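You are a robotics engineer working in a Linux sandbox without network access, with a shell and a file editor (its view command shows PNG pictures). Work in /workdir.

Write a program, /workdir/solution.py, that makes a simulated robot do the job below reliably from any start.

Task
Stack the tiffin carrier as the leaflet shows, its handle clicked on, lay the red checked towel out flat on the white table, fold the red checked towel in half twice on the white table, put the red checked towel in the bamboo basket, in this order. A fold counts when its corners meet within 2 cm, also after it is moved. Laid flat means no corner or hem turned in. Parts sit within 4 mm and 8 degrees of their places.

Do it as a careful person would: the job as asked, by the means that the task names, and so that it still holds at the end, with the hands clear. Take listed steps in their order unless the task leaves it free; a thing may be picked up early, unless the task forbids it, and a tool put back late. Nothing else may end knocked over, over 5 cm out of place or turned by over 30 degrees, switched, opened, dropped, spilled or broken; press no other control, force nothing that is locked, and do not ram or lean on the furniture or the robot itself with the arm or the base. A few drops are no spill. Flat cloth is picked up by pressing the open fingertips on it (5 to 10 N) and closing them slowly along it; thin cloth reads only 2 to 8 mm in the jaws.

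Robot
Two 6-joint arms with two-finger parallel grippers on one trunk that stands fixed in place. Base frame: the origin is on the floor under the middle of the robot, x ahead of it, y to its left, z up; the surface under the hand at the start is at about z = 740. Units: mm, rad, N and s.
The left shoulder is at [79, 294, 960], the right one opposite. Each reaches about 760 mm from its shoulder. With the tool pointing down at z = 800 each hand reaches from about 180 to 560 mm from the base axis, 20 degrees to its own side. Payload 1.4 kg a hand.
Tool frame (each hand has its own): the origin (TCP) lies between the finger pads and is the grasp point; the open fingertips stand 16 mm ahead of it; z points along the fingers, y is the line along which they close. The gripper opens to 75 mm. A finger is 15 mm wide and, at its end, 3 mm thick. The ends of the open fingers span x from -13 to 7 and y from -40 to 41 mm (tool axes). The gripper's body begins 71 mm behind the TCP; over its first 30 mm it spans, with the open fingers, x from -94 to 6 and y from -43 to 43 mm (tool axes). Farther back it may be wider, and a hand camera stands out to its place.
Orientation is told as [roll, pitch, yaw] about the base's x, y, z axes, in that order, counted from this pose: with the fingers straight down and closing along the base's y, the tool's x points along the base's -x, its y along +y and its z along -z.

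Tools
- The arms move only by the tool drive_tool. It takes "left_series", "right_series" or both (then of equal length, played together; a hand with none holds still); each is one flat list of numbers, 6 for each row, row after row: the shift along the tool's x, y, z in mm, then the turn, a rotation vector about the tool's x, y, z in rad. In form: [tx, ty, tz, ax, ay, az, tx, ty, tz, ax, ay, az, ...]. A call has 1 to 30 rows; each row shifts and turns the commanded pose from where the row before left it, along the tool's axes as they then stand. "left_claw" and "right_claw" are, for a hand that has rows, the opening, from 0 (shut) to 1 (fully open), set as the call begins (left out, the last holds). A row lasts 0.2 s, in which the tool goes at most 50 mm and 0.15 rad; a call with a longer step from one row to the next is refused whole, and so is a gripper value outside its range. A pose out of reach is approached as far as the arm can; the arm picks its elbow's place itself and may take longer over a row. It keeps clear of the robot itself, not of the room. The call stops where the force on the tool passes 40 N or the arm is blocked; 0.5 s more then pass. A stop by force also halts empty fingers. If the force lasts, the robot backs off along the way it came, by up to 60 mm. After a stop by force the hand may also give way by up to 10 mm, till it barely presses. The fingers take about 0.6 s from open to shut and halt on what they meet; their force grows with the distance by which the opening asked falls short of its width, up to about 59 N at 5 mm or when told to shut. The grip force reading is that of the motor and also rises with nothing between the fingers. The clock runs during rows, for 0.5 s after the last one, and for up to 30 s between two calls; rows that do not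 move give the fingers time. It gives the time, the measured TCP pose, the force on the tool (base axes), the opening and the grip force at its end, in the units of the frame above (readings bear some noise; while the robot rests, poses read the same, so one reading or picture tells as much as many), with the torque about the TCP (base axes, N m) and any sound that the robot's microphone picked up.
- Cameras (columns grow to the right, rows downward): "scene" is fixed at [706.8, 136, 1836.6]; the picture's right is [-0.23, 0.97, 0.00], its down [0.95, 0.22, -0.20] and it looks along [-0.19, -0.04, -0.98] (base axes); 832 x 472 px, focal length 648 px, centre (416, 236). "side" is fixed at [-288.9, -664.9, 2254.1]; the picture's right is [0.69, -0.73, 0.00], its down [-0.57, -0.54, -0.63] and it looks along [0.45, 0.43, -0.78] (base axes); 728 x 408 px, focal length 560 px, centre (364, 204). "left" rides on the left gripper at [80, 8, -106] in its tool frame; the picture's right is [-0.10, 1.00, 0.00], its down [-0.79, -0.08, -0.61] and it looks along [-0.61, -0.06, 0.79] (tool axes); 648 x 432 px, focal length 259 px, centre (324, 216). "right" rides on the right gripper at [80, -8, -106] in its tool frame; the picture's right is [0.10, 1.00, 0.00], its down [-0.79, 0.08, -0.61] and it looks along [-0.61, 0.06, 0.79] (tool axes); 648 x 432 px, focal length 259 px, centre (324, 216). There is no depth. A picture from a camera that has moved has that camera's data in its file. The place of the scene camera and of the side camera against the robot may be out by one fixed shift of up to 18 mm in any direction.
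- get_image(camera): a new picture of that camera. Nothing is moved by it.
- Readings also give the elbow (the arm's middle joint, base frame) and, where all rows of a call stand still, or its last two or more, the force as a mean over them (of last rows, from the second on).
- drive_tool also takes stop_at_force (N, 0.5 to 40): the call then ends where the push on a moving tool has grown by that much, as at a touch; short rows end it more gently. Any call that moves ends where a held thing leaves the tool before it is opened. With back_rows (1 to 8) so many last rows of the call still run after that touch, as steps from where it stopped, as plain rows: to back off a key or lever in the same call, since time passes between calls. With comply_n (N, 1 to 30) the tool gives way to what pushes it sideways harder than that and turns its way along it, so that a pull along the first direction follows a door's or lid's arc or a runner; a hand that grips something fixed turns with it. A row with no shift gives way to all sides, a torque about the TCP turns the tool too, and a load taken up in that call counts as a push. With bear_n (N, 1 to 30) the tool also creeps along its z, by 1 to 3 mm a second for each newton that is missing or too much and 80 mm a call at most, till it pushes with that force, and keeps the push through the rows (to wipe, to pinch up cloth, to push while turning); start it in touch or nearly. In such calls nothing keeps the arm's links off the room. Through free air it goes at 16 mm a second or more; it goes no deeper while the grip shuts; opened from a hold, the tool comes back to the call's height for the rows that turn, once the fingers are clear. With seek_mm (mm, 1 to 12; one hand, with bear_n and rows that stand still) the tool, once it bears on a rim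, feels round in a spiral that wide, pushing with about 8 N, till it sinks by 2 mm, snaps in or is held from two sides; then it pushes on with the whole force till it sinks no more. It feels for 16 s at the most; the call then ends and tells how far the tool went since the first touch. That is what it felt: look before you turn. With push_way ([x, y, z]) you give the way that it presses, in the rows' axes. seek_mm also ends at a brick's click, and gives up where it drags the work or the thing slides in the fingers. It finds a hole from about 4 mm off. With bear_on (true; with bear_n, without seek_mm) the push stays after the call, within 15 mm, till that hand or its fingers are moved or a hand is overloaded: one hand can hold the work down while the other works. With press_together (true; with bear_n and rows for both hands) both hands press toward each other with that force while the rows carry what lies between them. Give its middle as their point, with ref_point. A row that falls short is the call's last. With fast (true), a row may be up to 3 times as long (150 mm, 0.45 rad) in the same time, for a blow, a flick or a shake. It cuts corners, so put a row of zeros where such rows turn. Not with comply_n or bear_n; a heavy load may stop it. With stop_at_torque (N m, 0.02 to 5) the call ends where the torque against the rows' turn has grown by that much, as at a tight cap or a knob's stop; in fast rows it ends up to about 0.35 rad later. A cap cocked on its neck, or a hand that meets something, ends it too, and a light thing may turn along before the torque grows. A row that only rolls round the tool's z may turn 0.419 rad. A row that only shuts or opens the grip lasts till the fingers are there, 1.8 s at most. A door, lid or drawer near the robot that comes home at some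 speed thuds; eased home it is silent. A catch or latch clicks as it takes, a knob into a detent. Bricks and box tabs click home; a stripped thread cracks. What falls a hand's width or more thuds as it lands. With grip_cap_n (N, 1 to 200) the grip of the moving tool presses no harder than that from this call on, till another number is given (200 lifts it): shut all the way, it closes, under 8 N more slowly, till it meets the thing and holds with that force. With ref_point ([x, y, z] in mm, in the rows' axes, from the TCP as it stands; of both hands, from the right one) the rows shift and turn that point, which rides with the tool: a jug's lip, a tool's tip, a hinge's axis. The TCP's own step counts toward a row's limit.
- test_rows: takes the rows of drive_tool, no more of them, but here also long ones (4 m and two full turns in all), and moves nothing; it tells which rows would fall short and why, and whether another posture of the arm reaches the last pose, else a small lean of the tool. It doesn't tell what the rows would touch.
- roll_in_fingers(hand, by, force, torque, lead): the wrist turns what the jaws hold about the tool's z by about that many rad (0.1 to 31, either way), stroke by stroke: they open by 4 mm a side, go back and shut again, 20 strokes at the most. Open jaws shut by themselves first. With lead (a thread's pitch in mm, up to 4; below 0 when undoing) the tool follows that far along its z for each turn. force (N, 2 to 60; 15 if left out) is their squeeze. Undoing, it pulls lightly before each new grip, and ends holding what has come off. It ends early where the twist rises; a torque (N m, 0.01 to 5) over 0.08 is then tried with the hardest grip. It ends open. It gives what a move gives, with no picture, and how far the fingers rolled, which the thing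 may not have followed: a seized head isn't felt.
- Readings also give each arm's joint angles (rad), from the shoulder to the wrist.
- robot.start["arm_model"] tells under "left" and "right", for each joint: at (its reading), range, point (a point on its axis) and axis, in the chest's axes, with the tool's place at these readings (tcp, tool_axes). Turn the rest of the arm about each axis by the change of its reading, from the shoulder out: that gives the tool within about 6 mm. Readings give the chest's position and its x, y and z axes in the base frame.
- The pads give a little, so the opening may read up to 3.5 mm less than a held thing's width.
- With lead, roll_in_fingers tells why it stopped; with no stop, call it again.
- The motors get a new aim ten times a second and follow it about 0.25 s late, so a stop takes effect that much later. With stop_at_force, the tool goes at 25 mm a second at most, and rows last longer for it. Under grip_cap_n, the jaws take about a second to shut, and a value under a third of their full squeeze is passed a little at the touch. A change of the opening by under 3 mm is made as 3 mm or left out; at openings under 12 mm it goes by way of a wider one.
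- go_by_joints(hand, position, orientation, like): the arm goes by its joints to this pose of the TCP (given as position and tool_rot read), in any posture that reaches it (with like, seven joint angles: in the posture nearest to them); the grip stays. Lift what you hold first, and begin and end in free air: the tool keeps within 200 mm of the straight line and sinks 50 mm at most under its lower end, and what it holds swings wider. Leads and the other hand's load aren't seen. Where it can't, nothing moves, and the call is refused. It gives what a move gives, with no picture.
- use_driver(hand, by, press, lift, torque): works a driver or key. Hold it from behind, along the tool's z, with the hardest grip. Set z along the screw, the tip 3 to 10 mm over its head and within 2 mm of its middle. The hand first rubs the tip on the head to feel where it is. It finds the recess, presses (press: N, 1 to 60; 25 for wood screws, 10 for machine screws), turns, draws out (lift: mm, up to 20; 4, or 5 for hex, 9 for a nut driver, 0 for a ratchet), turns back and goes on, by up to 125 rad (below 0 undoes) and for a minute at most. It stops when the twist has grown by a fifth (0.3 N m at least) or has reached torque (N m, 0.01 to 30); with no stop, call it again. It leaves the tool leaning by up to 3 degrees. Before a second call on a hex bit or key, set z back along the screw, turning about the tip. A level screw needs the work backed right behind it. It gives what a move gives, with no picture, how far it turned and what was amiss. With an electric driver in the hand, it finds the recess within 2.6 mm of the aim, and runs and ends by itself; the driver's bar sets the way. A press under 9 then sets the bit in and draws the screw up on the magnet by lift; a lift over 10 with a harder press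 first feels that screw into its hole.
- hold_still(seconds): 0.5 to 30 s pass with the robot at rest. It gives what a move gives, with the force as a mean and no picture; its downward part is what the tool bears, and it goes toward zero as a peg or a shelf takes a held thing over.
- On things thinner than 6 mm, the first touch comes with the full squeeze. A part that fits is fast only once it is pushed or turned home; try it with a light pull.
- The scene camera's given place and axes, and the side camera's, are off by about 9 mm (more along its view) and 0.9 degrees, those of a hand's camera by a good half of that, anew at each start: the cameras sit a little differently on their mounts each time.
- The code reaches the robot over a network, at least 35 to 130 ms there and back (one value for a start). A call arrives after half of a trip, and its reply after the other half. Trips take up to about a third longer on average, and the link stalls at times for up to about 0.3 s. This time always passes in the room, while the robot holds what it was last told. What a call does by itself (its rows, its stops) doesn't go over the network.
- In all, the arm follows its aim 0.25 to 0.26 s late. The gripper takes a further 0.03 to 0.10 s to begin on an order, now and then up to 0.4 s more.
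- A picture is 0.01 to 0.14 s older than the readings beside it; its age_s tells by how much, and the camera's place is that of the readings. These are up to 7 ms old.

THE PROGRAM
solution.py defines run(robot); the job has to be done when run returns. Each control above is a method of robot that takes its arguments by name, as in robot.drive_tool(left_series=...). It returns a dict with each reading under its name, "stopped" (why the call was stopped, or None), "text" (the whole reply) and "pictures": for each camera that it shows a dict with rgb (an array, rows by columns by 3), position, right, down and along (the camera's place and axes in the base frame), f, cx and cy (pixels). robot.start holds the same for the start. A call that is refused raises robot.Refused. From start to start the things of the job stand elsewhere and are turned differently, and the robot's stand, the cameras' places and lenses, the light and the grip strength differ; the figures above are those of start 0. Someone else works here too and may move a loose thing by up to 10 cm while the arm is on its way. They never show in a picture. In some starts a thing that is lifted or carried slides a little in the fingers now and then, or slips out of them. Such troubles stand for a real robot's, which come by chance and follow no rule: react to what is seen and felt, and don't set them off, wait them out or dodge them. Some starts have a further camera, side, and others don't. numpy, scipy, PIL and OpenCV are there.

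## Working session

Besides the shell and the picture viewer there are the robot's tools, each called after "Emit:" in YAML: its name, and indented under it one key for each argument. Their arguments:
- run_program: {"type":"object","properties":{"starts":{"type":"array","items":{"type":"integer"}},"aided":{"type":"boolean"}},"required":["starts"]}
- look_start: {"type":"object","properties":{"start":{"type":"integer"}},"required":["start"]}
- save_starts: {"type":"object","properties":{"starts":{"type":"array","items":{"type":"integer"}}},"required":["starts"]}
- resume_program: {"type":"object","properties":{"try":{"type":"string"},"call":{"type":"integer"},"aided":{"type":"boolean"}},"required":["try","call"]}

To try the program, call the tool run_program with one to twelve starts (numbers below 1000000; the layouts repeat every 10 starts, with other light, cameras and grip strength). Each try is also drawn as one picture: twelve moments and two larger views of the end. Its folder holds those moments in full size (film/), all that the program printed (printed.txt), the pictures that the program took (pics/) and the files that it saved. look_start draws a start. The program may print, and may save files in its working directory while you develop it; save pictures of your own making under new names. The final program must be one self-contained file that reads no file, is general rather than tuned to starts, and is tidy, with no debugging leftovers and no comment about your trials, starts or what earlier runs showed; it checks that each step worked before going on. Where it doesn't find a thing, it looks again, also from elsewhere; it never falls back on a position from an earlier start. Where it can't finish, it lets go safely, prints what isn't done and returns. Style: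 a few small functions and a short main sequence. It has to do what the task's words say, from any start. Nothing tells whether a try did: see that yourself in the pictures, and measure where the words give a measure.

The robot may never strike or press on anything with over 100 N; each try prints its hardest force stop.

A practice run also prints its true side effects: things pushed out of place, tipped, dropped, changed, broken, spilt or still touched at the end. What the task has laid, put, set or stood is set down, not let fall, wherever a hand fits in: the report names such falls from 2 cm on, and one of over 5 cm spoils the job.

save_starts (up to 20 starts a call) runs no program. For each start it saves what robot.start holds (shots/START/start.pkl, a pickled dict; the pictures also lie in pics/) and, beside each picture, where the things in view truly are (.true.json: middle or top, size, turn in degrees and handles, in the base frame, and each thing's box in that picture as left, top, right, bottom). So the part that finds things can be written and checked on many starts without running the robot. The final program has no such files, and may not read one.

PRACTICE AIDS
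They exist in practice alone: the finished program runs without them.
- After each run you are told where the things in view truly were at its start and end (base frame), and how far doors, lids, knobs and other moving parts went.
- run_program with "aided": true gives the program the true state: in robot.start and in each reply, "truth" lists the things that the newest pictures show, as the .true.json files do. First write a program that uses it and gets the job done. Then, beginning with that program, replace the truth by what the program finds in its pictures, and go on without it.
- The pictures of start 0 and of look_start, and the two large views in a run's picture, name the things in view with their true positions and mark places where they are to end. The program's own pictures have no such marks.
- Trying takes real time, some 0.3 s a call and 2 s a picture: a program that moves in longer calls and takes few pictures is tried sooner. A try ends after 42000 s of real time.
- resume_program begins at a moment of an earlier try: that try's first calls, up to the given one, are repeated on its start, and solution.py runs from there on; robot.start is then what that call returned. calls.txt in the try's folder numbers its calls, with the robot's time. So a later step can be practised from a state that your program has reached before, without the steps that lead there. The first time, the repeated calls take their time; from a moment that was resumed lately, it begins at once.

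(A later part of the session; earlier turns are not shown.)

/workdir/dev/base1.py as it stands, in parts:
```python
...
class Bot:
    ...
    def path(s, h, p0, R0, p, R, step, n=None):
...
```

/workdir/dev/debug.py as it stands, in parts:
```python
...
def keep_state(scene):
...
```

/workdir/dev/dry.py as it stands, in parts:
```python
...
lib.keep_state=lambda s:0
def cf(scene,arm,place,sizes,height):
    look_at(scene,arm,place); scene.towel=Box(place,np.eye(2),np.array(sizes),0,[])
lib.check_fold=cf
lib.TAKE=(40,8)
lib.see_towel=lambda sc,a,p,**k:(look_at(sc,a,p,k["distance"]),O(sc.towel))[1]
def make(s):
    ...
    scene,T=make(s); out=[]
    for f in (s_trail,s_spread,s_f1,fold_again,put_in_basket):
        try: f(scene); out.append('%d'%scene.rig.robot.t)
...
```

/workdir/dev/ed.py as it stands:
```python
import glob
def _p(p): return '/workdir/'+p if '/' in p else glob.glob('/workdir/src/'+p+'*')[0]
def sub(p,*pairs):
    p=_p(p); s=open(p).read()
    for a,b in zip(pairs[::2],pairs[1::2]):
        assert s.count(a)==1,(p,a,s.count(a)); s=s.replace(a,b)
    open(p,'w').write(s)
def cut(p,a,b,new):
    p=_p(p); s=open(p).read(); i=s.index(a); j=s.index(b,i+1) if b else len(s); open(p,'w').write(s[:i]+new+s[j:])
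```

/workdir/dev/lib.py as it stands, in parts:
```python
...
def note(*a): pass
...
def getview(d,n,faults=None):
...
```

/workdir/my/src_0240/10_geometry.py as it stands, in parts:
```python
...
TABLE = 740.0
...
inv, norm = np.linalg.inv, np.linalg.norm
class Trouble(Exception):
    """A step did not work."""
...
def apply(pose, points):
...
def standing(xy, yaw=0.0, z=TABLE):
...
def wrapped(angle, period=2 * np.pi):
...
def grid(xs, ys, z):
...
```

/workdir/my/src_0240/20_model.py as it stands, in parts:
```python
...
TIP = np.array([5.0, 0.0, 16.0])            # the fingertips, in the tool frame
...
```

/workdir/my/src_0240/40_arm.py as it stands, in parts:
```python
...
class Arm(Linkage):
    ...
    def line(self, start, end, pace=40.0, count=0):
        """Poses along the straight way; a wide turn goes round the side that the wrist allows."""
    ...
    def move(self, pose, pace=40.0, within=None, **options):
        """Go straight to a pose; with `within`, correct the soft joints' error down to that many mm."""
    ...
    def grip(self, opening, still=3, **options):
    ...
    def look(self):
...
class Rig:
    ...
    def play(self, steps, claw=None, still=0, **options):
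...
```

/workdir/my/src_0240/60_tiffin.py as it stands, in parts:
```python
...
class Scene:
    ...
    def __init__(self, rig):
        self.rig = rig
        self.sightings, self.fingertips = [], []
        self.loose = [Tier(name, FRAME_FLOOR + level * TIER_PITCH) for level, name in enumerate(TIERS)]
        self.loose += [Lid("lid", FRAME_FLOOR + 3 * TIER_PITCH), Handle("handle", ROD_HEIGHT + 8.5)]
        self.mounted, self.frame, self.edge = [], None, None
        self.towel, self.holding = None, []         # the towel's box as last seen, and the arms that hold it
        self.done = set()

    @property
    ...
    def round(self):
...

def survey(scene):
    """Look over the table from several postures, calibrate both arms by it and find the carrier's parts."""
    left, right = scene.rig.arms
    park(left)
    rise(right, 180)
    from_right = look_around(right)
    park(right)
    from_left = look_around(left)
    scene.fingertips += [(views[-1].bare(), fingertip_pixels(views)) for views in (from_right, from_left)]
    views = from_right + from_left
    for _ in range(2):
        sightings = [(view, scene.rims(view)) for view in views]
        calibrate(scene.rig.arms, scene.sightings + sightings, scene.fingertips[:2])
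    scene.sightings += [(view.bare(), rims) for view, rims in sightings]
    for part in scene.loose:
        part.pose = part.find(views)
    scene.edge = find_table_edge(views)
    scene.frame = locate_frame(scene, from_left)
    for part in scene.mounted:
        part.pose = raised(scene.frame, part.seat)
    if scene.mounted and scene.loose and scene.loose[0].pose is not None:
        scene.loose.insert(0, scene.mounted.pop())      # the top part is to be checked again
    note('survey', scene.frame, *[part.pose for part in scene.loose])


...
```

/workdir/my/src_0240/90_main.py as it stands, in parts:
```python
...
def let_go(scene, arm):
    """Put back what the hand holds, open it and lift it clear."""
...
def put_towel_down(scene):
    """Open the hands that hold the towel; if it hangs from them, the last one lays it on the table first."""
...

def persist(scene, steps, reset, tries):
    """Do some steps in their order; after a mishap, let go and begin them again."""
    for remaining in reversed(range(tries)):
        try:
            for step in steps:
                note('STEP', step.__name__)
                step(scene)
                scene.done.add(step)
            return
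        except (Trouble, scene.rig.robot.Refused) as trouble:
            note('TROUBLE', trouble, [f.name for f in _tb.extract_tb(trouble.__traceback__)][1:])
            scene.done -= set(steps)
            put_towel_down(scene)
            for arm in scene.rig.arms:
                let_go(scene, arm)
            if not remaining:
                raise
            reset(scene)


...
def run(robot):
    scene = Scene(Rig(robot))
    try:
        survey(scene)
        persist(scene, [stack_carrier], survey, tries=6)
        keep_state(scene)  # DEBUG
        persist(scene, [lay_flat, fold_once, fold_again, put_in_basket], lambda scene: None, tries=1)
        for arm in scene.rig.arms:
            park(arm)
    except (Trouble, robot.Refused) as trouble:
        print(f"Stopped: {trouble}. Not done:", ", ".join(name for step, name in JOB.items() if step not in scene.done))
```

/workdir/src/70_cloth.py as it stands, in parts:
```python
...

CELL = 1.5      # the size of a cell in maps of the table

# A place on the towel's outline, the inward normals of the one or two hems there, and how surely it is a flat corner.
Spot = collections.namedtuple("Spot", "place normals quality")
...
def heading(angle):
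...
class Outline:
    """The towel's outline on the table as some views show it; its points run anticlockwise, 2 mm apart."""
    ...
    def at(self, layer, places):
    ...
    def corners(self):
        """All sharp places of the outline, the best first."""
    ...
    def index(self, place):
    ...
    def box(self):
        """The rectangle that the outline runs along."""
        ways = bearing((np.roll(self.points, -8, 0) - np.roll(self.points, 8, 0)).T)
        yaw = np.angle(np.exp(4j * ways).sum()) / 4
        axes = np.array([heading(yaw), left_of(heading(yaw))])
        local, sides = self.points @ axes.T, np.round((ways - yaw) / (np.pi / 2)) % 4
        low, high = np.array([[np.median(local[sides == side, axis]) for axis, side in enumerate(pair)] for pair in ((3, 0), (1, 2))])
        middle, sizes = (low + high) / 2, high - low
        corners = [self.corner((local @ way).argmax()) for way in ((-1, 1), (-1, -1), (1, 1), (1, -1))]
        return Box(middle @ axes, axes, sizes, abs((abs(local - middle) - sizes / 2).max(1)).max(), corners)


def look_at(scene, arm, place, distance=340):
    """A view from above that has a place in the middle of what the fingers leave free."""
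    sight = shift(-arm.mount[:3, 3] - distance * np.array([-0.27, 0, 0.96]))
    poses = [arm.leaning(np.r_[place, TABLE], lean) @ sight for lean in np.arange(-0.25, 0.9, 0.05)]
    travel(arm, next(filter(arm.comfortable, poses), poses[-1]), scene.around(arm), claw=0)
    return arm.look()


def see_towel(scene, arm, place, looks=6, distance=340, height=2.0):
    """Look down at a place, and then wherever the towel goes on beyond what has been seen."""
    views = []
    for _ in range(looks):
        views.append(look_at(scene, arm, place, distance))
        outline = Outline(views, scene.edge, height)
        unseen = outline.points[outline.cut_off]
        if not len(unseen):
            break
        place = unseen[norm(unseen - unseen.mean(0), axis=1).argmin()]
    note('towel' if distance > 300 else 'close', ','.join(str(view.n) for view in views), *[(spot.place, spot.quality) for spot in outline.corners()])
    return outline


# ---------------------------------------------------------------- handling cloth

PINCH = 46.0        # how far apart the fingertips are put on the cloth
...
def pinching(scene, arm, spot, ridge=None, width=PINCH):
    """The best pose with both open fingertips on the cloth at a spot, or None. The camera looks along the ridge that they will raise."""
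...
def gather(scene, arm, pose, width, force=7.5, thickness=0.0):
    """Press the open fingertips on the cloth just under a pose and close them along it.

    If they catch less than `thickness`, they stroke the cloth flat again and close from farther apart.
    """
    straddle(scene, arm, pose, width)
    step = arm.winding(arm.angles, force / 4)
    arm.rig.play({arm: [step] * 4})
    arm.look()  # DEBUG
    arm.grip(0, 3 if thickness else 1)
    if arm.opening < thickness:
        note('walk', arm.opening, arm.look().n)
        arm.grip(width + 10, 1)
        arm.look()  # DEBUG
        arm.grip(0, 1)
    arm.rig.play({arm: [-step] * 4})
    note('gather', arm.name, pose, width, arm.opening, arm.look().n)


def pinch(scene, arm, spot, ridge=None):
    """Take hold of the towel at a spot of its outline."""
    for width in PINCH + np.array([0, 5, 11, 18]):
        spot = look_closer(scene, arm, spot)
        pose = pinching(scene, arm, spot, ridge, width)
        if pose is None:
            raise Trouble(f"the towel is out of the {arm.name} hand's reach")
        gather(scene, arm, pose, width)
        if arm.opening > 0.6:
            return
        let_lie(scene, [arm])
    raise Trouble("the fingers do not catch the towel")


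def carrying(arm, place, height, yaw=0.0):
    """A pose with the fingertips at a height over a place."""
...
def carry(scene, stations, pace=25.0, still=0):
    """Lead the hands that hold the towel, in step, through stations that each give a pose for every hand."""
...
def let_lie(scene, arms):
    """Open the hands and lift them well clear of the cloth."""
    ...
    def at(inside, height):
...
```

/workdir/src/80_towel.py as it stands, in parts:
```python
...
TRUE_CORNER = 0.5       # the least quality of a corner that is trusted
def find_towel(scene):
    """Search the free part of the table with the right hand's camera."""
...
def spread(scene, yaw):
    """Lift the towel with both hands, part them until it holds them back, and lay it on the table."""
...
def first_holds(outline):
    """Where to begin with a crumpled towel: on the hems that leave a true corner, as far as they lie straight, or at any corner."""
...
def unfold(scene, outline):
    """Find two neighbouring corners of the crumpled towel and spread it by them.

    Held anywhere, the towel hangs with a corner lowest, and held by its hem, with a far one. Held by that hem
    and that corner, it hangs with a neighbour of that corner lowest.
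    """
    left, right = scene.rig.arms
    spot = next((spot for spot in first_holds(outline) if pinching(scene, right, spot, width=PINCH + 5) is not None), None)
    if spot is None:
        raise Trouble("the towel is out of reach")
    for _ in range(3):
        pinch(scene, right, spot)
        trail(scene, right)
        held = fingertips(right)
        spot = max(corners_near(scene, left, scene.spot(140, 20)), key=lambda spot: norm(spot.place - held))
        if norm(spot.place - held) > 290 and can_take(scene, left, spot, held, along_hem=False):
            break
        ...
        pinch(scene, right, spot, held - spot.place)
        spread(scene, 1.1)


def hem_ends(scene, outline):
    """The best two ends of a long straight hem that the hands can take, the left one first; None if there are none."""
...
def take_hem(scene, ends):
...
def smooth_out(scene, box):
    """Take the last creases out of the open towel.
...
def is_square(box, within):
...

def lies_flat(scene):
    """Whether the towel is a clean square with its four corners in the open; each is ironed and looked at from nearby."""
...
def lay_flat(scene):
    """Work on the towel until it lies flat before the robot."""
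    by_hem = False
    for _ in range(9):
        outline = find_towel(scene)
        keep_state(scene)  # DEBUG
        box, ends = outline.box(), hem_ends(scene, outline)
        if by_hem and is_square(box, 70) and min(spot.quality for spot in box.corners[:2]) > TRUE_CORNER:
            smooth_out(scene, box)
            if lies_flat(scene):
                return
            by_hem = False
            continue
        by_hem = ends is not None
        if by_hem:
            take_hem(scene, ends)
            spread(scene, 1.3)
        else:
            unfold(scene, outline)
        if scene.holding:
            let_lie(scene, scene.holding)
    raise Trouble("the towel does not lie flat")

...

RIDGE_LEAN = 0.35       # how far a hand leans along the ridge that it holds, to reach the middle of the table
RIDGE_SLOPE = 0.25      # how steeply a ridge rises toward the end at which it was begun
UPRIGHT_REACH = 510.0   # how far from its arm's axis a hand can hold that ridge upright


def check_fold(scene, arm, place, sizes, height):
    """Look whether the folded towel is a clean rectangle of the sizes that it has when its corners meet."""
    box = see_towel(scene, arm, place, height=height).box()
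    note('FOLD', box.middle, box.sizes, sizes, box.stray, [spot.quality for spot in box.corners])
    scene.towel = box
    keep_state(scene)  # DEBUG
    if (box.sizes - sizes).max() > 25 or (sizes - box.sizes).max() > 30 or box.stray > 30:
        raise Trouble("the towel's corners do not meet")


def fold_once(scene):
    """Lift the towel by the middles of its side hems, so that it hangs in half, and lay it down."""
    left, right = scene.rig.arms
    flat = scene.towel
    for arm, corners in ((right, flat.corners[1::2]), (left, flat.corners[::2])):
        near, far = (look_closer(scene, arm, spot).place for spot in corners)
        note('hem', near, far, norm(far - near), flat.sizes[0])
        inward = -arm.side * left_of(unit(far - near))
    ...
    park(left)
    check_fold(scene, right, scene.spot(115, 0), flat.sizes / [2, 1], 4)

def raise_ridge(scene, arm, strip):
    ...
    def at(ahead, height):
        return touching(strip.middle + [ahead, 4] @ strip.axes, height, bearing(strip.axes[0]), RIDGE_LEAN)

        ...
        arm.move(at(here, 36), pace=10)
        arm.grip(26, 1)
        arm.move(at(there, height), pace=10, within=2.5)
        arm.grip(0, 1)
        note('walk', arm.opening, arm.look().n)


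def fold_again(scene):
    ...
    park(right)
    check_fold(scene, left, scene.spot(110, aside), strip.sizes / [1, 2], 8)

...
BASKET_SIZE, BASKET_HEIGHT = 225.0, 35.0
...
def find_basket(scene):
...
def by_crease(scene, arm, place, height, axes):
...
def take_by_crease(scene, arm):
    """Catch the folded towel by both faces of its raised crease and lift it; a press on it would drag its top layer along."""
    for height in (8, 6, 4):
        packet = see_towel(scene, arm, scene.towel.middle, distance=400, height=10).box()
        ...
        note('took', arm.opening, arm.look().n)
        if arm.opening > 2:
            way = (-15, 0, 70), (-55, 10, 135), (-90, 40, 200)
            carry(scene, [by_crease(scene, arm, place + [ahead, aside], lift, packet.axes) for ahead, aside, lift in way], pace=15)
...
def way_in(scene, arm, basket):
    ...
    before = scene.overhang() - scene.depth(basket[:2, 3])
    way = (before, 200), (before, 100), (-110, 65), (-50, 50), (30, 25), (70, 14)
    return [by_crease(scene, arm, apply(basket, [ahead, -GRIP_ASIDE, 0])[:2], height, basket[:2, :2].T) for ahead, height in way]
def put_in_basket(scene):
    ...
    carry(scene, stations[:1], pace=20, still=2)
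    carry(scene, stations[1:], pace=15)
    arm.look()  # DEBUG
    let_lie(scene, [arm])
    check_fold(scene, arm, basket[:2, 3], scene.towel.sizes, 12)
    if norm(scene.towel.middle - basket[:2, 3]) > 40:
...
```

```bash
cd /workdir/dev; cp -r ../src ../my/src_0320; cat > e.py <<'E'
from ed import *
sub('60_tiffin','''        self.done = set()
''','''        self.holds = collections.deque(maxlen=2)    # where the crumpled towel was last taken
        self.touches = {arm: [] for arm in rig.arms}    # the heights at which each hand has met the cloth
        self.done = set()
''')
sub('70_cloth','''CELL = 1.5      # the size of a cell in maps of the table
''','''CELL = 1.5      # the size of a cell in maps of the table
STRIPE = 20.9   # the width of the stripes that make the towel's checks
''','''.max(1)).max(), corners)

''','''.max(1)).max(), corners)

    def checks(self, box):
        """How the checks of the top layer lie in a box.

        Gives how regular they are at their worst, how far each set of stripes is turned against the box, and how
        far beyond the border of a stripe the box's far side lies.
        """
        def covariance(a, b):
            return (cv2.blur(a * b, (21, 21)) - cv2.blur(a, (21, 21)) * cv2.blur(b, (21, 21)))[10:-10, 10:-10]

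        local = grid(*(np.arange(-half, half, 2) for half in box.sizes / 2 - [15, 8]), 0)[..., :2]
        red = np.sqrt(self.at(self.red, box.middle + local @ box.axes) + 0.1)
        pattern, skews, borders = 0, [], []
        for axis in (0, 1):
            options = list(itertools.product(np.arange(-0.15, 0.151, 0.01), STRIPE * np.arange(0.95, 1.051, 0.0125)))
            waves = np.exp(1j * np.pi * local @ np.transpose([heading(axis * np.pi / 2 + skew) / width for skew, width in options]))
            strengths = np.tensordot(red - red.mean(), waves.conj())
            best = abs(strengths).argmax()
            skew, width = options[best]
            pattern += np.tanh(4 * np.cos(np.angle(waves[..., best] * strengths[best])))
            skews.append(skew)
            borders.append(wrapped(box.sizes[axis] / 2 + width * (np.angle(strengths[best]) / np.pi - 0.5), width))
        regularity = covariance(red, pattern) / np.sqrt(covariance(red, red) * covariance(pattern, pattern) + 1e-9)
        return regularity.min(), np.array(skews), borders[0]

''','''    arm.rig.play({arm: [step] * 4})
''','''    arm.rig.play({arm: [step] * 4})
    scene.touches[arm].append(apply(arm.pose, TIP)[2] - TABLE)
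''','''def pinch(scene''','''def level(scene, arm):
    """How much higher than it sees it a hand has felt the table to be."""
    return np.clip(np.median(scene.touches[arm][-4:]) - 0.5, -4, 4)


def pinch(scene''')
cut('80_towel','''    spot = next((spot for spot in first_holds''','''    for _ in range(3):
        pinch(scene, right''','''    untried = (spot for spot in first_holds(outline) if all(norm(spot.place - place) > 8 for place in scene.holds))
    spot = next((spot for spot in untried if pinching(scene, right, spot, width=PINCH + 5) is not None), None)
    if spot is None:
        scene.holds.clear()
        raise Trouble("the towel is out of reach")
    scene.holds.append(spot.place)
''')
sub('80_towel','''        spread(scene, 1.1)
''','''        spread(scene, 1.1)
    let_lie(scene, scene.holding)
''')
cut('80_towel','''    by_hem = False
    for _ in''','''    raise Trouble("the towel does not lie flat")''','''    outline = find_towel(scene)
    for _ in range(8):
        unfold(scene, outline)
        outline = find_towel(scene)
        for _ in range(4):
            ends = hem_ends(scene, outline)
            if ends is None:
                break
            take_hem(scene, ends)
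            spread(scene, 1.3)
            let_lie(scene, scene.rig.arms)
            outline = find_towel(scene)
            if lies_open(outline.box()):
                smooth_out(scene, outline.box())
                if lies_flat(scene):
                    return
                outline = find_towel(scene)
''')
sub('80_towel','''def lies_flat(scene):''','''def lies_open(box):
    """Whether the towel is roughly square, with the whole of its near hem in the open."""
    left, right = box.corners[:2]
    return is_square(box, 70) and min(left.quality, right.quality) > (0.2 if norm(left.place - right.place) > 315 else TRUE_CORNER)


def lies_flat(scene):''')
cut('80_towel','def check_fold','def fold_once','''def check_fold(scene, arm, place, sizes, height):
    """Look whether the corners of the folded towel meet.

    They do if it is a clean rectangle of the right sizes, whose top layer lies smooth and square to it and has its middle line at the crease.
    """
    outline = see_towel(scene, arm, place, height=height)
    scene.towel = box = outline.box()
    note('FOLD', box.middle, box.sizes, sizes, box.stray, box.sizes.min() > 100 and [100 * x for x in outline.checks(box)])
    keep_state(scene)  # DEBUG
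    if abs(box.sizes - sizes - [2, -1]).max() < 8 and box.stray < 25:
        regularity, skews, border = outline.checks(box)
        if regularity > 0.68 and abs(skews - [0.01, 0]).max() < 0.045 and abs(border - 2) < 4.5:
            return
    raise Trouble("the towel's corners do not meet")


''')
sub('80_towel','''[ahead, 4] @ strip.axes, height, bearing''','''[ahead, 2] @ strip.axes, height + level(scene, arm), bearing''',
'''        arm.grip(26, 1)
        arm.move(at(there, height), pace=10, within=2.5)
        arm.grip(0, 1)
        note('walk', arm.opening, arm.look().n)
''','''        for deeper in (0, 4):
            arm.grip(26, 1)
            arm.move(at(there, height - deeper), pace=10, within=2.5)
            arm.grip(0, 1)
            note('walk', arm.opening, arm.look().n)
            if arm.opening > FOUR_LAYERS:
                break
''','''RIDGE_LEAN = 0.35 ''','''FOUR_LAYERS = 2.85      # the least that the jaws read with four layers of cloth in them
RIDGE_LEAN = 0.35 ''',
'strip.sizes / [1, 2], 8)','strip.sizes[1] / 2, 8)',
'for height in (8, 6, 4):','for height in level(scene, arm) + np.array([9.5, 7.5, 6, 4]):',
'''        if arm.opening > 2:
''','''        if arm.opening > FOUR_LAYERS - 0.2:
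''',
'(before, 200), (before, 100), (-110, 65), (-50, 50), (30, 25), (70, 14)','(before, 200), (before, 100), (-110, 85), (-20, 85), (30, 50), (72, 14)',
'carry(scene, stations[1:], pace=15)','carry(scene, stations[1:], pace=19)')
cut('80_towel','''    check_fold(scene, arm, basket[:2, 3]''',None,'''    check_fold(scene, arm, basket[:2, 3], 8 * STRIPE - 1, 12)
    if abs(apply(inv(find_basket(scene)), np.r_[scene.towel.middle, TABLE])).max() > (BASKET_SIZE - scene.towel.sizes.min()) / 2:
        raise Trouble("the towel does not lie in the basket")


def fetch_back(scene):
    """If the towel has come to the basket in disorder, bring it back to the free part of the table."""
    if scene.towel is None or scene.towel.middle[1] < scene.frame[1, 3]:
        return
    arm, basket = scene.rig.left, find_basket(scene)
    packet = see_towel(scene, arm, basket[:2, 3], height=12).box()
    inside = np.clip(apply(inv(basket), np.r_[packet.middle, TABLE]) + [50, 0, 0], -50, 50)
    place = apply(basket, inside)[:2]
    gather(scene, arm, by_crease(scene, arm, place, 12, np.eye(2))[arm], PINCH)
    carry(scene, [{arm: carrying(arm, place, 380)}])
    scene.towel = None
    near = scene.spot(0, 0)[0]
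    carry(scene, [{arm: carrying(arm, np.array([near, y]), 420)} for y in (place[1], scene.frame[1, 3], scene.frame[1, 3] - 150)])
    put_towel_down(scene)

''')
cut('90_main','def persist','JOB = ','''def persist(scene, steps, tries):
    """Do some steps in their order; after a mishap, let go and begin them again."""
    for remaining in reversed(range(tries)):
        try:
            for step in steps:
                note('STEP', step.__name__)
                step(scene)
                scene.done.add(step)
            return
        except (Trouble, scene.rig.robot.Refused) as trouble:
            note('TROUBLE', trouble, [f.name for f in _tb.extract_tb(trouble.__traceback__)][1:])
            scene.done -= set(steps)
            put_towel_down(scene)
            for arm in scene.rig.arms:
                let_go(scene, arm)
            if not remaining:
                raise


''')
sub('90_main','''        survey(scene)
        persist(scene, [stack_carrier], survey, tries=6)''','''        persist(scene, [survey, stack_carrier], tries=8)''','persist(scene, [lay_flat, fold_once, fold_again, put_in_basket], lambda scene: None, tries=1)','persist(scene, [fetch_back, lay_flat, fold_once, fold_again, put_in_basket], tries=12)')
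E
python3 e.py; grep -n "def wrapped" -A4 ../src/10*; head -22 ../src/10*; grep -n "def stack_carrier" -A28 ../src/60*
```

```text
72:def wrapped(angle, period=2 * np.pi):
73-    return (angle + period / 2) % period - period / 2
74-
75-
76-def unit(vectors):
"""Stack the tiffin carrier, then spread the towel, fold it twice and put it in the basket.

Lengths are in mm, angles in rad. A pose is a 4 x 4 matrix in the base frame.
"""
import collections
import contextlib
import copy
import functools
import itertools

import cv2
import numpy as np
from scipy.ndimage import gaussian_filter1d, map_coordinates, maximum_filter1d
from scipy.optimize import least_squares, minimize
from scipy.spatial.distance import cdist
from scipy.spatial.transform import Rotation

TABLE = 740.0
UP = np.array([0.0, 0.0, 1.0])
DOWN = np.diag([-1.0, 1.0, -1.0, 1.0])      # the tool pointing down and closing along y
inv, norm = np.linalg.inv, np.linalg.norm

384:def stack_carrier(scene):
385-    """Put the parts on in their order, each one again if it does not sit well."""
386-    while scene.loose:
387-        part = scene.loose[0]
388-        for _ in range(4):
389-            if (part.pose is None or in_frame(scene, part.pose)) and is_seated(scene, part):
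390-                break
391-            put_on(scene, part)
392-        else:
393-            raise Trouble(f"the {part.name} does not sit in its place")
394-        scene.mounted.append(scene.loose.pop(0))
395-
396-
```

```bash
cd /workdir/dev; cat > e.py <<'E'
from ed import *
sub('80_towel','def check_fold(scene, arm, place, sizes, height):','def check_fold(scene, arm, place, stripes, height):',
'box.sizes, sizes, box.stray','box.sizes, stripes[0], box.stray',
'abs(box.sizes - sizes - [2, -1])','abs(box.sizes - STRIPE * np.array(stripes) - [2, -1])',
'a clean rectangle of the right sizes, whose top layer lies smooth and square to it and has its middle line at the crease.','a clean rectangle of so many stripes, whose top layer lies smooth and square to it and has\n    the towel\'s middle line at the crease.',
'flat.sizes / [2, 1], 4','(8, 16), 4','strip.sizes[1] / 2, 8)','(8, 8), 8)','8 * STRIPE - 1, 12','(8, 8), 12')
E
python3 e.py; cat > t66.py <<'E'
from lib import *
for r in sys.argv[1:]:
  for d in sorted(glob.glob('/workdir/runs/0%s_start*'%r)):
    step=''
    for l in open(d+'/log.txt'):
        if l.startswith('STEP'): step=l.split()[1]
        if l.startswith('towel'): N=[int(n) for n in l.split()[1].split(',')]
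        if l.startswith('FOLD') and (step=='fold_once' or r=='64'):
            V=[getview(d,n) for n in N]; C=np.array(V[-1].truth['red checked towel']['own_corners']); o=Outline(V,standing((0,0)),dict(fold_once=4,fold_again=8).get(step,12)); b=o.box()
            D=cdist(C,C)+1e3*np.eye(4); prs={tuple(sorted((i,D[i].argmin()),key=lambda k:C[k,2]+k*.01)) for i in range(4)}
            c,a,e=o.checks(b)
            print(d[15:17],d[-2:],step[:6],' '.join('%d,%d'%tuple((C[b]-C[a])[:2]) for a,b in sorted(prs,key=lambda p:-C[p[0],1])) if step=='fold_once' else '','| %d,%d s%d c%d a%d,%d e%.1f'%(*b.sizes,b.stray,c*100,*np.round(a*100),e))
E
python3 t66.py 41 42 64 | paste - -
```

```text
41 51 fold_o -2,-2 -3,2 | 166,334 s6 c79 a1,0 e3.6	41 52 fold_o -40,-18 -9,19 | 168,341 s11 c15 a-11,-11 e7.0
41 53 fold_o -5,-5 4,0 | 168,343 s8 c54 a2,1 e2.4	41 55 fold_o -6,3 -1,3 | 164,329 s6 c79 a1,0 e2.1
41 56 fold_o 2,0 -5,3 | 171,334 s4 c80 a-1,0 e-1.6	41 59 fold_o -4,0 0,1 | 170,334 s4 c79 a1,0 e-1.5
41 60 fold_o -2,-1 -2,1 | 168,332 s10 c74 a0,-1 e-3.1	41 72 fold_o -10,-2 -1,2 | 169,333 s5 c78 a0,-2 e-0.6
41 74 fold_o 8,3 2,-4 | 166,333 s5 c79 a1,-1 e3.5	42 61 fold_o -4,-1 -2,3 | 170,338 s5 c78 a0,-1 e-0.7
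42 62 fold_o -3,-3 0,1 | 170,332 s6 c76 a1,0 e1.9	42 63 fold_o -7,-2 -2,2 | 167,341 s6 c61 a2,-1 e2.8
42 64 fold_o 10,-12 -5,-1 | 168,334 s3 c79 a-1,1 e-2.1	42 65 fold_o -6,2 -3,1 | 164,332 s7 c62 a2,0 e1.5
42 66 fold_o -5,0 -1,1 | 169,337 s6 c80 a0,0 e-2.1	42 67 fold_o 3,-2 5,-2 | 169,332 s5 c77 a0,0 e-1.6
42 68 fold_o -4,0 -2,2 | 170,335 s5 c79 a1,-1 e-1.2	42 69 fold_o 0,-16 -2,-4 | 173,334 s7 c80 a0,1 e-1.2
42 70 fold_o -14,-4 -2,-2 | 168,332 s4 c81 a0,-1 e5.6	42 71 fold_o -5,3 4,7 | 167,334 s6 c79 a0,0 e-4.5
64 75 fold_o -6,2 -1,1 | 170,334 s5 c77 a0,1 e-4.2	64 75 fold_a  | 183,165 s14 c75 a-2,1 e-5.6
64 75 put_in  | 189,168 s13 c65 a12,15 e-5.3	64 79 fold_o -1,5 0,6 | 165,334 s5 c79 a0,-1 e2.1
64 79 fold_a  | 170,162 s18 c80 a2,1 e5.3	64 79 put_in  | 170,162 s14 c81 a0,2 e6.4
64 80 fold_o -1,-5 -2,-4 | 170,336 s8 c77 a-1,1 e-2.1	64 80 fold_a  | 166,165 s4 c66 a4,0 e3.4
64 80 put_in  | 163,163 s3 c59 a1,-4 e6.6	64 81 fold_o -12,-4 -3,-1 | 170,334 s4 c79 a1,0 e7.1
64 81 fold_a  | 178,169 s19 c79 a7,3 e3.7	64 81 put_in  | 168,165 s12 c64 a10,10 e7.9
64 87 fold_o -3,-2 -1,-2 | 173,334 s5 c76 a0,0 e2.5	64 87 fold_a  | 172,169 s6 c80 a2,0 e7.1
64 87 put_in  | 167,165 s3 c80 a-2,-2 e4.5	
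```

```bash
cd /workdir/dev; cat > e.py <<'E'
from ed import *
sub('80_towel','def check_fold(scene, arm, place, stripes, height):','def check_fold(scene, arm, place, fold):',
'''can hold that ridge upright
''','''can hold that ridge upright

# The folded towel: its sizes, how high its top lies, and how far its crease bulges beyond the towel's middle line.
Fold = collections.namedtuple("Fold", "sizes height bulge")
STRIP = Fold(STRIPE * np.array([8, 16]), 4, -0.5)
PACKET = Fold(STRIPE * np.array([8, 8]), 8, 2)
PACKET_IN_BASKET = Fold(PACKET.sizes, 12, 4)
''',
'box.sizes, stripes[0], box.stray','box.sizes, fold.height, box.stray','place, height=height)','place, height=fold.height)',
'STRIPE * np.array(stripes)','fold.sizes','abs(border - 2) < 4.5','abs(border - fold.bulge) < 4.6','of so many stripes','of the right sizes',
'(8, 16), 4','STRIP','(8, 8), 8)','PACKET)','(8, 8), 12','PACKET_IN_BASKET')
sub('dev/dry.py','''def cf(scene,arm,place,sizes,height):
''','''def cf(scene,arm,place,fold):
    sizes=fold.sizes
''','k["distance"]','k.get("distance",340)','fold_again,put_in_basket)','fold_again,put_in_basket,fetch_back)')
E
python3 e.py; python3 dry.py
```

```text
20 330.0 [387. 261.] 177 253 374 418 454 490
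21 330.0 [420. 300.] 176 251 372 416 452 487
22 330.0 [428. 251.] 177 253 375 418 454 488
13 330.0 [406. 300.] 176 251 372 416 452 487
24 280.0 [370. 300.] 176 250 370 414 449 482
25 330.0 [439. 398.] 176 250 370 414 450 482
16 230.0 [326. 352.] 176 251 368 412 447 481
27 330.0 [398. 264.] 177 253 374 417 452 486
28 330.0 [420. 350.] 176 251 371 415 451 487
29 330.0 [420. 250.] 177 253 374 417 452 486
```

```bash
cd /workdir; for d in runs/064_start78 runs/041_start58; do echo == $d; n=$(grep -n -m1 'TROUBLE' $d/log.txt | cut -d: -f1); sed -n "1,${n}p" $d/log.txt | grep -v '   cal\|look' | tail -22 | cut -c1-190; sed -n "$n,\$p" $d/log.txt | grep -m3 'TRUE rice'; done
```

```text
== runs/064_start78
   . 25 l t36 n12 <293.4 126.0 986.6 | y-12.5 p4.4 r-17.4> F [0.3,0.4,0.5] op 74.90
   . 27 l t38 n5 <418.8 142.9 986.4 | y-1.0 p-12.9 r7.1> F [-6.3,3.0,-2.7] op 74.90
handle stances 1.07 0.17 0.06
survey <413.1 348.3 740.0 | y89.6 p0.0 r0.0> <391.6 8.9 740.0 | y-66.9 p0.0 r0.0> <405.1 199.0 740.0 | y-4.5 p0.0 r0.0> <581.7 348.3 740.0 | y82.3 p0.0 r0.0> <601.6 -9.3 740.0 | y39.4 p0.0 r
STEP stack_carrier
take rice tier left <-18.0 -48.8 53.1 | y-14.9 p-8.6 r0.0> <391.6 8.9 740.0 | y-66.9 p0.0 r0.0> <413.1 348.3 744.0 | y89.6 p0.0 r0.0>
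   . 29 l t54 n12 <338.8 7.9 836.9 | y-81.8 p-8.6 r0.2> F [2.4,-1.9,-0.2] op 22.80
seen <390.1 8.2 739.8 | y-66.9 p0.0 r0.0>
   . 31 l t56 n3 <338.0 8.6 798.6 | y-81.6 p-8.6 r0.0> F [-2.1,3.6,-0.4] op 22.80
   . 32 l t57 n3 <337.7 8.1 776.8 | y-81.9 p-8.6 r-0.2> F [-1.8,0.7,0.2] op 22.80
   . 33 l t58 n3 <337.2 7.9 776.1 | y-81.8 p-8.6 r-0.1> F [0.6,0.7,1.3] op 2.70
      TRUE rice tier ([400,9,766],112,1)
   . 34 l t60 n5 <330.2 12.1 822.9 | y-81.6 p-7.0 r-1.8> F [3.0,-2.3,-3.0] op 2.70
      TRUE rice tier ([393,14,810],112,2)
   . 35 l t61 n1 <335.7 6.7 836.3 | y-81.9 p-8.4 r-0.7> F [-2.8,3.3,-3.3] op 2.70
      TRUE rice tier ([399,9,826],112,0)
      TRUE rice tier ([400,9,826],112,0)
held <-17.1 -48.8 53.7 | y-13.4 p-8.4 r-0.9>
   . 37 l t63 n23 <332.3 109.3 884.3 | y-34.8 p-10.8 r-0.7> F [-2.5,0.7,-0.5] op 0.00
   !! 37 {'stopped': 'stopped in row 7 (left hand): the held thing left the tool; the commanded pose is now the measured one', 'heard': 'thud', 'stopped in row 7 (left hand)': 'the held thin
      TRUE rice tier ([212,62,153],143,104)
TROUBLE stopped in row 7 (left hand): the held thing left the tool; the commanded pose is now the measured one (stack_carrier put_on travel run drive play)
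      TRUE rice tier ([346,235,26],-146,0)
      TRUE rice tier ([346,235,26],-149,0)
== runs/041_start58
      TRUE rice tier ([416,346,914],-115,1)
   . 85 l t111 n6 <452.3 314.1 911.9 | y52.0 p-51.2 r0.5> F [-0.1,0.2,-1.5] op 2.30
      TRUE tiffin frame ([424,353,831],-95,0)
      TRUE rice tier ([419,346,895],-115,1)
held <-36.7 -36.5 56.7 | y-36.1 p-50.8 r2.4>
depths [14.2,13.4]
   . 87 l t114 n12 <477.5 318.8 839.3 | y51.8 p-57.8 r-0.5> F [0.1,-3.2,8.3] op 2.20
      TRUE tiffin frame ([424,355,831],-88,0)
      TRUE rice tier ([441,348,825],-120,11)
   . 88 l t115 n2 <475.0 318.2 835.6 | y51.7 p-57.3 r-0.6> F [5.4,-5.1,19.2] op 2.20
      TRUE rice tier ([442,348,825],-120,11)
   . 89 l t116 n1 <471.3 311.8 823.3 | y57.0 p-55.6 r-5.1> F [-3.5,-8.0,26.9] op 2.50
      TRUE tiffin frame ([424,356,831],-88,0)
      TRUE rice tier ([443,346,815],-123,4)
   . 90 l t117 n1 <469.4 312.0 819.2 | y55.4 p-55.3 r-3.6> F [-1.7,-8.0,26.3] op 2.30
      TRUE rice tier ([444,346,813],-123,1)
   . 91 l t118 n1 <469.0 311.3 818.0 | y54.8 p-55.2 r-3.5> F [-1.3,-7.4,30.4] op 2.30
      TRUE rice tier ([444,346,813],-124,1)
   . 92 l t119 n1 <468.7 309.1 817.2 | y54.6 p-54.5 r-4.0> F [-2.9,-7.3,31.2] op 2.30
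      TRUE tiffin frame ([424,357,831],-88,0)
      TRUE rice tier ([446,345,812],-126,1)
TROUBLE the left hand is blocked (stack_carrier put_on lower_onto_seat move settle)
      TRUE rice tier ([431,361,773],-145,4)
      TRUE rice tier ([433,360,773],-142,4)
      TRUE rice tier ([431,361,773],-144,4)
```

```bash
cd /workdir; sed -n 110,384p src/60_tiffin.py
```

```text
    arm.run(arm.sweep(arm.pose, arm.easy((280, 400 * arm.side, TABLE + 260))))


# ---------------------------------------------------------------- taking and setting down parts

Plan = collections.namedtuple("Plan", "arm start grip goal")


def plan_move(scene, arm, part, grips, goals, approach):
    """The best way to take a part and bring it to one of the goals, or None.

    `approach` gives the tool's poses from its arrival near a goal to the goal itself.
    """
    def comfort(poses):
        leeway = min(map(arm.leeway, poses))
        gap = min(arm.clearance(pose, obstacles) for pose in poses) if leeway > 0.04 else 0
        return min(leeway, 0.25) + min(gap, 18) / 60 + min(arm.leeway(poses[-1]), 0.6) / 10 if gap > 7 else -np.inf

    obstacles, options = scene.obstacles(part), []
    for grip in grips:
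        starts = [(comfort(from_above(start, grip.pose)), start) for start in part.stances()]
        ends = [(comfort(approach(goal, grip.pose)), goal) for goal in goals]
        starts, ends = (sorted(found, key=lambda item: -item[0])[:2] for found in (starts, ends))
        options += [(min(a, b) + max(a, b) / 10 - grip.cost, start, grip, goal)
                    for (a, start), (b, goal) in itertools.product(starts, ends) if min(a, b) > 0]
    for _, start, grip, goal in sorted(options, key=lambda option: -option[0])[:8]:
        if in_frame(scene, start) or route(arm, from_above(start, grip.pose)[0], approach(goal, grip.pose)[0],
                                           obstacles, apply(inv(grip.pose), part.body)):
            return Plan(arm, start, grip, goal)
    return None


def from_above(pose, hold):
    return [raised(pose, 60) @ hold, pose @ hold]


def in_frame(scene, pose):
    return norm((pose - scene.frame)[:2, 3]) < 25


def check_hold(arm):
    """Look how the part sits in the hand. Gives the view, with the part blanked out."""
    part, view = arm.held, arm.look()
    pose = part.in_hand(view, view.tool @ inv(arm.hold)) if arm.opening > 0.8 else None
    if pose is None:
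        raise Trouble(f"the {part.name} is not in the hand as it should be")
    arm.hold = inv(pose) @ view.tool
    note('held', arm.hold)
    view.blank(apply(pose, part.body))
    return view


def take(scene, part, plan):
    arm, start, grip, _ = plan
    note('take', part.name, arm.name, grip.pose, start, plan.goal)
    travel(arm, raised(start, 60) @ grip.pose, scene.obstacles(), claw=grip.width + 20, within=3)
    view = arm.look()
    seen = part.confirm([view], start, 0 if isinstance(part, Handle) else 4)
    note('seen', seen)
    if seen is None or norm((seen - start)[:3, 3]) > 14:
        raise Trouble(f"the {part.name} is not where it was")
    scene.sightings.append((view.bare(), scene.rims(view)))
    part.pose = start = seen
    arm.move(raised(start, 22) @ grip.pose, pace=15, within=2.5)
    arm.move(start @ grip.pose, pace=10, within=1.5)
    arm.grip(0)
    arm.held, arm.hold = part, grip.pose @ step_pose(step_between(start @ grip.pose, arm.pose) * [1, 0, 1, 0, 1, 0])
    if not max(0.8, grip.width - 5) < arm.opening < grip.width + 4:
        raise Trouble(f"the fingers did not close on the {part.name} properly")
    arm.move(raised(start, 60) @ grip.pose, pace=15, within=4)
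    check_hold(arm)


def release(arm, way_out=30 * UP):
    arm.grip(min(arm.opening + 10, 75))
    arm.held = None
    arm.move(shift(way_out) @ arm.pose, pace=12, within=3)


def set_down(arm, pose, way_out=30 * UP):
    arm.move(raised(pose, 8) @ arm.hold, pace=15, within=2)
    arm.move(raised(pose, -6) @ arm.hold, pace=4)
    release(arm, way_out)


def find_again(scene, arm, part, pose):
    """Look at a part that has just been set down."""
    rise(arm, 110)
    views = []
    for spin in np.array([0.9, 0, -0.9]) * np.sign(arm.angles[5]):
        arm.run(arm.sweep(arm.pose, arm.easy(np.r_[pose[:2, 3], TABLE + 130], spin, least=0.1)))
        views.append(arm.look())
    part.pose = part.find(views)
    note('found again', part.pose)
    if part.pose is None:
        raise Trouble(f"the {part.name} is not where it was set down")


def bring_closer(scene, part):
    """Move a part, with either hand, to where the left hand can take it in comfort."""
    left = scene.rig.left
    centred = shift(-part.pose[:2, 3], -TABLE) @ part.pose
    yaw = bearing(-part.pose[:2, 2] if part.pose[2, 2] < 0.7 else part.pose[:2, 0])
    goals = [standing(place, bearing(place - left.base[:2]) - yaw + extra) @ centred @ inv(part.pose) @ stance
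             for place in scene.free_places(part) for extra in (-1, 0, 1) for stance in part.stances()]
    for arm in scene.rig.arms:
        plan = plan_move(scene, arm, part, part.grips(), goals, from_above)
        if plan:
            if arm is not left:
                park(left)
            take(scene, part, plan)
            travel(arm, raised(plan.goal, 60) @ arm.hold, scene.obstacles(part))
            set_down(arm, plan.goal)
            find_again(scene, arm, part, plan.goal)
            if arm is not left:
                park(arm)
            return
    raise Trouble(f"the {part.name} is out of reach")


def stand_up(scene, handle):
    """Tip the lying handle onto its sockets; it rocks the last few degrees by itself."""
    arm = scene.rig.left
    tipped = shift(0, -7, 0) @ turn("x", 0.05) @ shift(0, 7, SOCKET_REACH)
    goals = [standing(place, yaw) @ tipped for place in scene.free_places(handle) for yaw in np.arange(24) * np.pi / 12]
    plan = plan_move(scene, arm, handle, handle.socket_grips(), goals, from_above)
    if not plan:
        return bring_closer(scene, handle)
    take(scene, handle, plan)
    travel(arm, raised(plan.goal, 60) @ arm.hold, scene.obstacles(handle))
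    check_hold(arm)
    set_down(arm, plan.goal, 28 * plan.goal[:3, 1] + 10 * UP)
    return find_again(scene, arm, handle, plan.goal)


# ---------------------------------------------------------------- building up the carrier

# Offsets to try when a part's first guide catches on its rod: along the line of the rods, across it, and turned.
NUDGES = ((0, 0, 0), (-2.5, 0, 0), (-1.5, 2, 0.02), (-1.5, -2, -0.02), (2, 0, 0), (0, 3, 0), (0, -3, 0), (-2, 3, 0.05), (-2, -3, -0.05))


def over_frame(arm, seat, hold, part):
    """The tool's poses beside the frame, where the camera sees it, above the rods, and on the way down."""
    over = raised(seat, ROD_HEIGHT + 16 - part.seat - part.body[:, 2].min()) @ hold
    aside = (seat - over)[:2, 3] if isinstance(part, Tier) else over[:2, 1] * np.sign(over[0, 1] - over[1, 1])
    beside = shift(115 * unit(aside), 0) @ over
    return [arm.eased(beside), arm.eased(over), raised(over, -10 - 30 * isinstance(part, Tier)), raised(seat, 25) @ hold, seat @ hold]


def check_frame(scene, view):
    """Make sure that the frame has not been moved."""
    if scene.mounted:
        top = scene.mounted[-1]
        seen = top.confirm([view], top.pose)
        note('frame', top.pose, seen)
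        there = seen is not None and norm((seen - top.pose)[:3, 3]) < (12 if isinstance(view.arm.held, Lid) else 6)
    else:
        _, score = best_pose(lambda poses: frame_score([view], poses, 0), scene.frame, (4, 4, 0, 0, 0, 0), count=7)
        _, best = find_frame([view], 0, scene.loose, scene.edge)
        note('frame', score, best)
        there = score > max(0.7 * best, 0.16)
    if not there:
        raise Trouble("the frame is not where it was")


def lift_off_rods(arm):
    rise(arm, ROD_HEIGHT + 10 + arm.hold[2, 3] - arm.held.body[:, 2].min())


def thread(arm, part, seat):
    """Lower a part until both of its guides are on the rods. Gives the seat as it proved to be."""
    entry, caught, hold = ROD_HEIGHT - part.guides[0, 2] - part.seat, 0, arm.hold
    for x, y, yaw in NUDGES:
        aim = seat @ shift(x * caught, y, 0) @ turn("z", yaw * caught)
        check_hold(arm)
        arm.move(arm.eased(raised(aim, entry + 6) @ arm.hold), pace=20, within=0.7)
        arm.move(raised(aim, entry - 18) @ arm.hold, pace=4)
        check_hold(arm)
        depths = TABLE + ROD_HEIGHT - apply(arm.pose @ inv(arm.hold), part.guides)[:, 2]
        note('depths', depths)
        if depths.min() > 5:
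            return aim
        caught = caught or np.sign(depths[1] - depths[0])
        arm.move(raised(arm.pose, 24), pace=8)
        if norm(step_between(hold, arm.hold)[3:]) > 0.3:
            break
    raise Trouble(f"the {part.name} does not go onto the rods")


def lower_onto_seat(arm, part, seat):
    for x, y in ((0, 0), (0, 0), (2, 0), (-2, 0), (0, 2), (0, -2)):
        aim = seat @ shift(x, y, 0)
        arm.move(raised(aim, 14) @ arm.hold, pace=10, within=2)
        arm.move(raised(aim, 5) @ arm.hold, pace=4, within=1)
        arm.move(raised(aim, -6) @ arm.hold, pace=4)
        if isinstance(part, Tier):
            check_hold(arm)
        heights = (apply(inv(seat) @ arm.pose @ inv(arm.hold), part.body) - part.body)[:, 2]
        note('seat', inv(seat) @ arm.pose @ inv(arm.hold))
        if heights.mean() < 2.2 and heights.max() < 5:
            return


def click_on(arm, seat):
    for force in (6, 14, 22, 30):
        arm.press(force)
        if "snap" in arm.rig.heard or (arm.pose @ inv(arm.hold) - seat)[2, 3] < -5:
            break
    arm.press(1)
    if "snap" not in arm.rig.heard:
        raise Trouble("the handle has not clicked on")


def plan_mount(scene, part):
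    arm = scene.rig.left
    seats = [raised(scene.frame, part.seat) @ turn("z", yaw) for yaw in part.yaws]
    return plan_move(scene, arm, part, part.grips(), seats, lambda seat, hold: over_frame(arm, seat, hold, part))


def put_on(scene, part):
    arm = scene.rig.left
    for _ in range(3):
        if isinstance(part, Handle) and not part.upright:
            stand_up(scene, part)
    plan = plan_mount(scene, part)
    if not plan:
        bring_closer(scene, part)
        plan = plan_mount(scene, part)
    if not plan:
        raise Trouble(f"there is no way to put the {part.name} on")
    take(scene, part, plan)
    seat = plan.goal
    if in_frame(scene, plan.start):
        lift_off_rods(arm)
    else:
        travel(arm, over_frame(arm, seat, arm.hold, part)[0], scene.obstacles(part))
        check_frame(scene, check_hold(arm))
        arm.move(over_frame(arm, seat, arm.hold, part)[1], pace=25, within=3)
    if not isinstance(part, Lid):
        seat = thread(arm, part, seat)
    if isinstance(part, Handle):
        click_on(arm, seat)
    else:
        lower_onto_seat(arm, part, seat)
    release(arm)
    part.pose = seat


def is_seated(scene, part):
    """Look at the carrier from three sides: is the part in its place, and where is the frame now?"""
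    arm, views = scene.rig.left, []
    seat = raised(scene.frame, part.seat)
    away = bearing(seat[:3, 3] - arm.base)
    across = np.clip(wrapped(bearing(seat[:2, 1]) - away, np.pi), -0.9, 0.9)
    rise(arm, 240)
    for spin in across + np.array([0.9, 0, -0.9]) * np.sign(arm.angles[5] - across):
        point = apply(standing(seat[:2, 3], away + spin), [-15, 0, 250])
        arm.run(arm.sweep(arm.pose, arm.easy(point, spin)), claw=75)
        views.append(arm.look())
    part.pose = part.fit(views, seat, seat, np.array([6, 6, 6, 0.1, 0.1, 0.1]))
    if part.pose is None:
        raise Trouble(f"the {part.name} is not in sight")
    count = scene.stacked + isinstance(part, Tier)
    if isinstance(part, Tier):
        scene.frame, _ = frame_near(views, count, standing(part.pose[:2, 3], bearing(seat[:2, 0])), 0.35)
    else:
        scene.frame, _ = frame_near(views, count, scene.frame, 0.14, 6)
    error = inv(raised(scene.frame, part.seat)) @ part.pose
    note('inspect', scene.frame, error)
    if isinstance(part, Handle):
        return "snap" in scene.rig.heard and norm(error[:3, 3]) < 7
    return norm(error[:2, 3]) < 3.5 and abs(apply(error, part.body) - part.body)[:, 2].max() < 3.5


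def stack_carrier(scene):
```

```bash
cd /workdir/dev; cat > t67.py <<'E'
from lib import *
for d in sorted(glob.glob('/workdir/runs/0*_start*'),key=lambda d:(d[-1],d)):
    if not os.path.exists(d+'/log.txt'): continue
    L=open(d+'/log.txt').read().split('\n'); what=''; last={}
    for i,l in enumerate(L):
        if l.startswith('take'): what=l[5:].split(' left')[0].split(' right')[0]; g=l[l.index('<'):l.index('>')+1]
        if l.startswith('STEP') and 'stack' not in l and 'survey' not in l: what='red checked towel'; g=l[5:]
        if l.startswith('   . '): mv=l
        if 'TRUE' in l: last[l[11:l.index(' (')]]=l[l.index('('):]
        if l.startswith('   !!') and 'left the tool' in l and what:
            nxt=[x[x.index('('):] for x in L[i:i+40] if 'TRUE' in x and what.split()[0] in x]
            print(d[14:].replace('_start',':'),what[:7],g if 'red' in what else '',mv[5:52],re.search('row \d+',l)[0],*([[v for k,v in last.items() if what.split()[0] in k],nxt[:1],nxt[-1:]] if 'red' not in what else []))
E
python3 t67.py | cut -c1-200
```

```text
039:40 red che put_in_basket 521 l t698 n1 <523.4 -3.3 746.2 | y-93.2 p-33.5 row 1
041:50 handle  279 l t375 n5 <416.8 25.9 805.1 | y-48.7 p0.7 r row 5 ['([420,22,755],132,0)'] ['([417,25,755],133,0)'] ['([417,25,755],133,0)']
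041:51 red che put_in_basket 520 l t733 n1 <496.7 -6.6 745.9 | y-96.6 p-23.3 row 1
042:71 handle  213 l t252 n4 <573.2 37.1 790.5 | y2.0 p-46.6 r row 4 ['([563,103,749],-87,90)'] ['([555,108,749],-87,90)'] ['([555,108,749],-87,90)']
039:42 red che put_in_basket 689 l t964 n1 <508.8 -61.6 745.6 | y-97.7 p-47. row 1
041:72 red che put_in_basket 516 l t738 n1 <497.3 -51.9 745.7 | y-90.0 p-32. row 1
011:24 lid  185 l t217 n15 <539.4 -31.5 815.9 | y-40.7 p-28 row 1 ['([543,-27,755],-176,1)'] ['([543,-27,753],-176,0)'] ['([543,-27,753],-176,0)']
039:54 rendang  71 l t96 n5 <361.1 86.7 825.4 | y-23.1 p-11.9 r row 5 ['([396,132,766],3,0)'] ['([387,135,766],9,0)'] ['([387,135,766],9,0)']
039:54 lid  201 l t252 n14 <538.6 -29.6 817.6 | y-36.9 p-29 row 1 ['([546,-28,755],-180,2)'] ['([546,-27,753],-180,0)'] ['([546,-27,753],-180,0)']
041:74 handle  222 l t268 n4 <517.7 101.1 794.0 | y3.3 p-46.2  row 4 ['([515,164,749],-86,90)'] ['([510,167,749],-86,90)'] ['([510,167,749],-86,90)']
064:84 rice ti  35 l t62 n5 <356.3 -59.5 832.2 | y-15.0 p-7.9 r row 5 ['([385,-11,766],179,1)'] ['([376,-10,766],-177,0)'] ['([376,-10,766],-177,0)']
064:84 rendang  111 l t175 n18 <358.4 105.1 981.6 | y-15.4 p-14 row 7 ['([395,132,828],3,0)'] ['([423,126,766],12,0)'] ['([423,126,766],12,0)']
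064:84 lid  258 l t360 n4 <535.3 -31.5 805.0 | y-32.4 p-27. row 4 ['([544,-31,753],178,0)'] ['([535,-27,753],178,0)'] ['([535,-27,753],178,0)']
064:84 red che lay_flat 426 r t601 n2 <414.1 -289.7 1084.7 | y53.3 p-16 row 2
010:17 handle  230 l t283 n27 <405.0 62.7 805.7 | y-115.6 p30. row 23 ['([570,102,808],-108,89)'] ['([458,67,749],149,90)'] ['([458,67,749],149,90)']
011:27 rice ti  40 l t62 n5 <377.8 -4.3 830.1 | y25.0 p-8.7 r0. row 5 ['([410,-42,766],-171,1)'] ['([420,-25,766],155,0)'] ['([420,-25,766],155,0)']
064:87 rendang  76 l t108 n5 <390.8 146.6 830.6 | y22.9 p-12.5  row 5 ['([420,107,766],-173,1)'] ['([407,121,766],165,0)'] ['([407,121,766],165,0)']
041:58 rice ti  93 l t120 n8 <461.6 305.5 825.8 | y49.8 p-47.2  row 3 ['([446,345,812],-126,1)'] ['([431,361,773],-145,4)'] ['([430,360,773],-145,4)']
042:68 green b  167 l t227 n5 <529.7 339.7 830.0 | y92.2 p-8.6  row 5 ['([588,350,766],-98,0)'] ['([578,348,766],-98,0)'] ['([578,348,766],-98,0)']
064:78 rice ti  37 l t63 n23 <332.3 109.3 884.3 | y-34.8 p-10.8 row 7 ['([400,9,826],112,0)'] ['([212,62,153],143,104)'] ['([346,235,26],-149,0)']
039:49 lid  225 l t274 n4 <424.2 257.1 941.7 | y-72.9 p-12. row 4 ['([422,251,895],-86,0)'] ['([418,252,897],-88,4)'] ['([418,252,897],-88,4)']/workdir/dev/t67.py:12: SyntaxWarning: invalid escape sequence '\d'
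  print(d[14:].replace('_start',':'),what[:7],g if 'red' in what else '',mv[5:52],re.search('row \d+',l)[0],*([[v for k,v in last.items() if what.split()[0] in k],nxt[:1],nxt[-1:]] if 'red' not in what else []))
```

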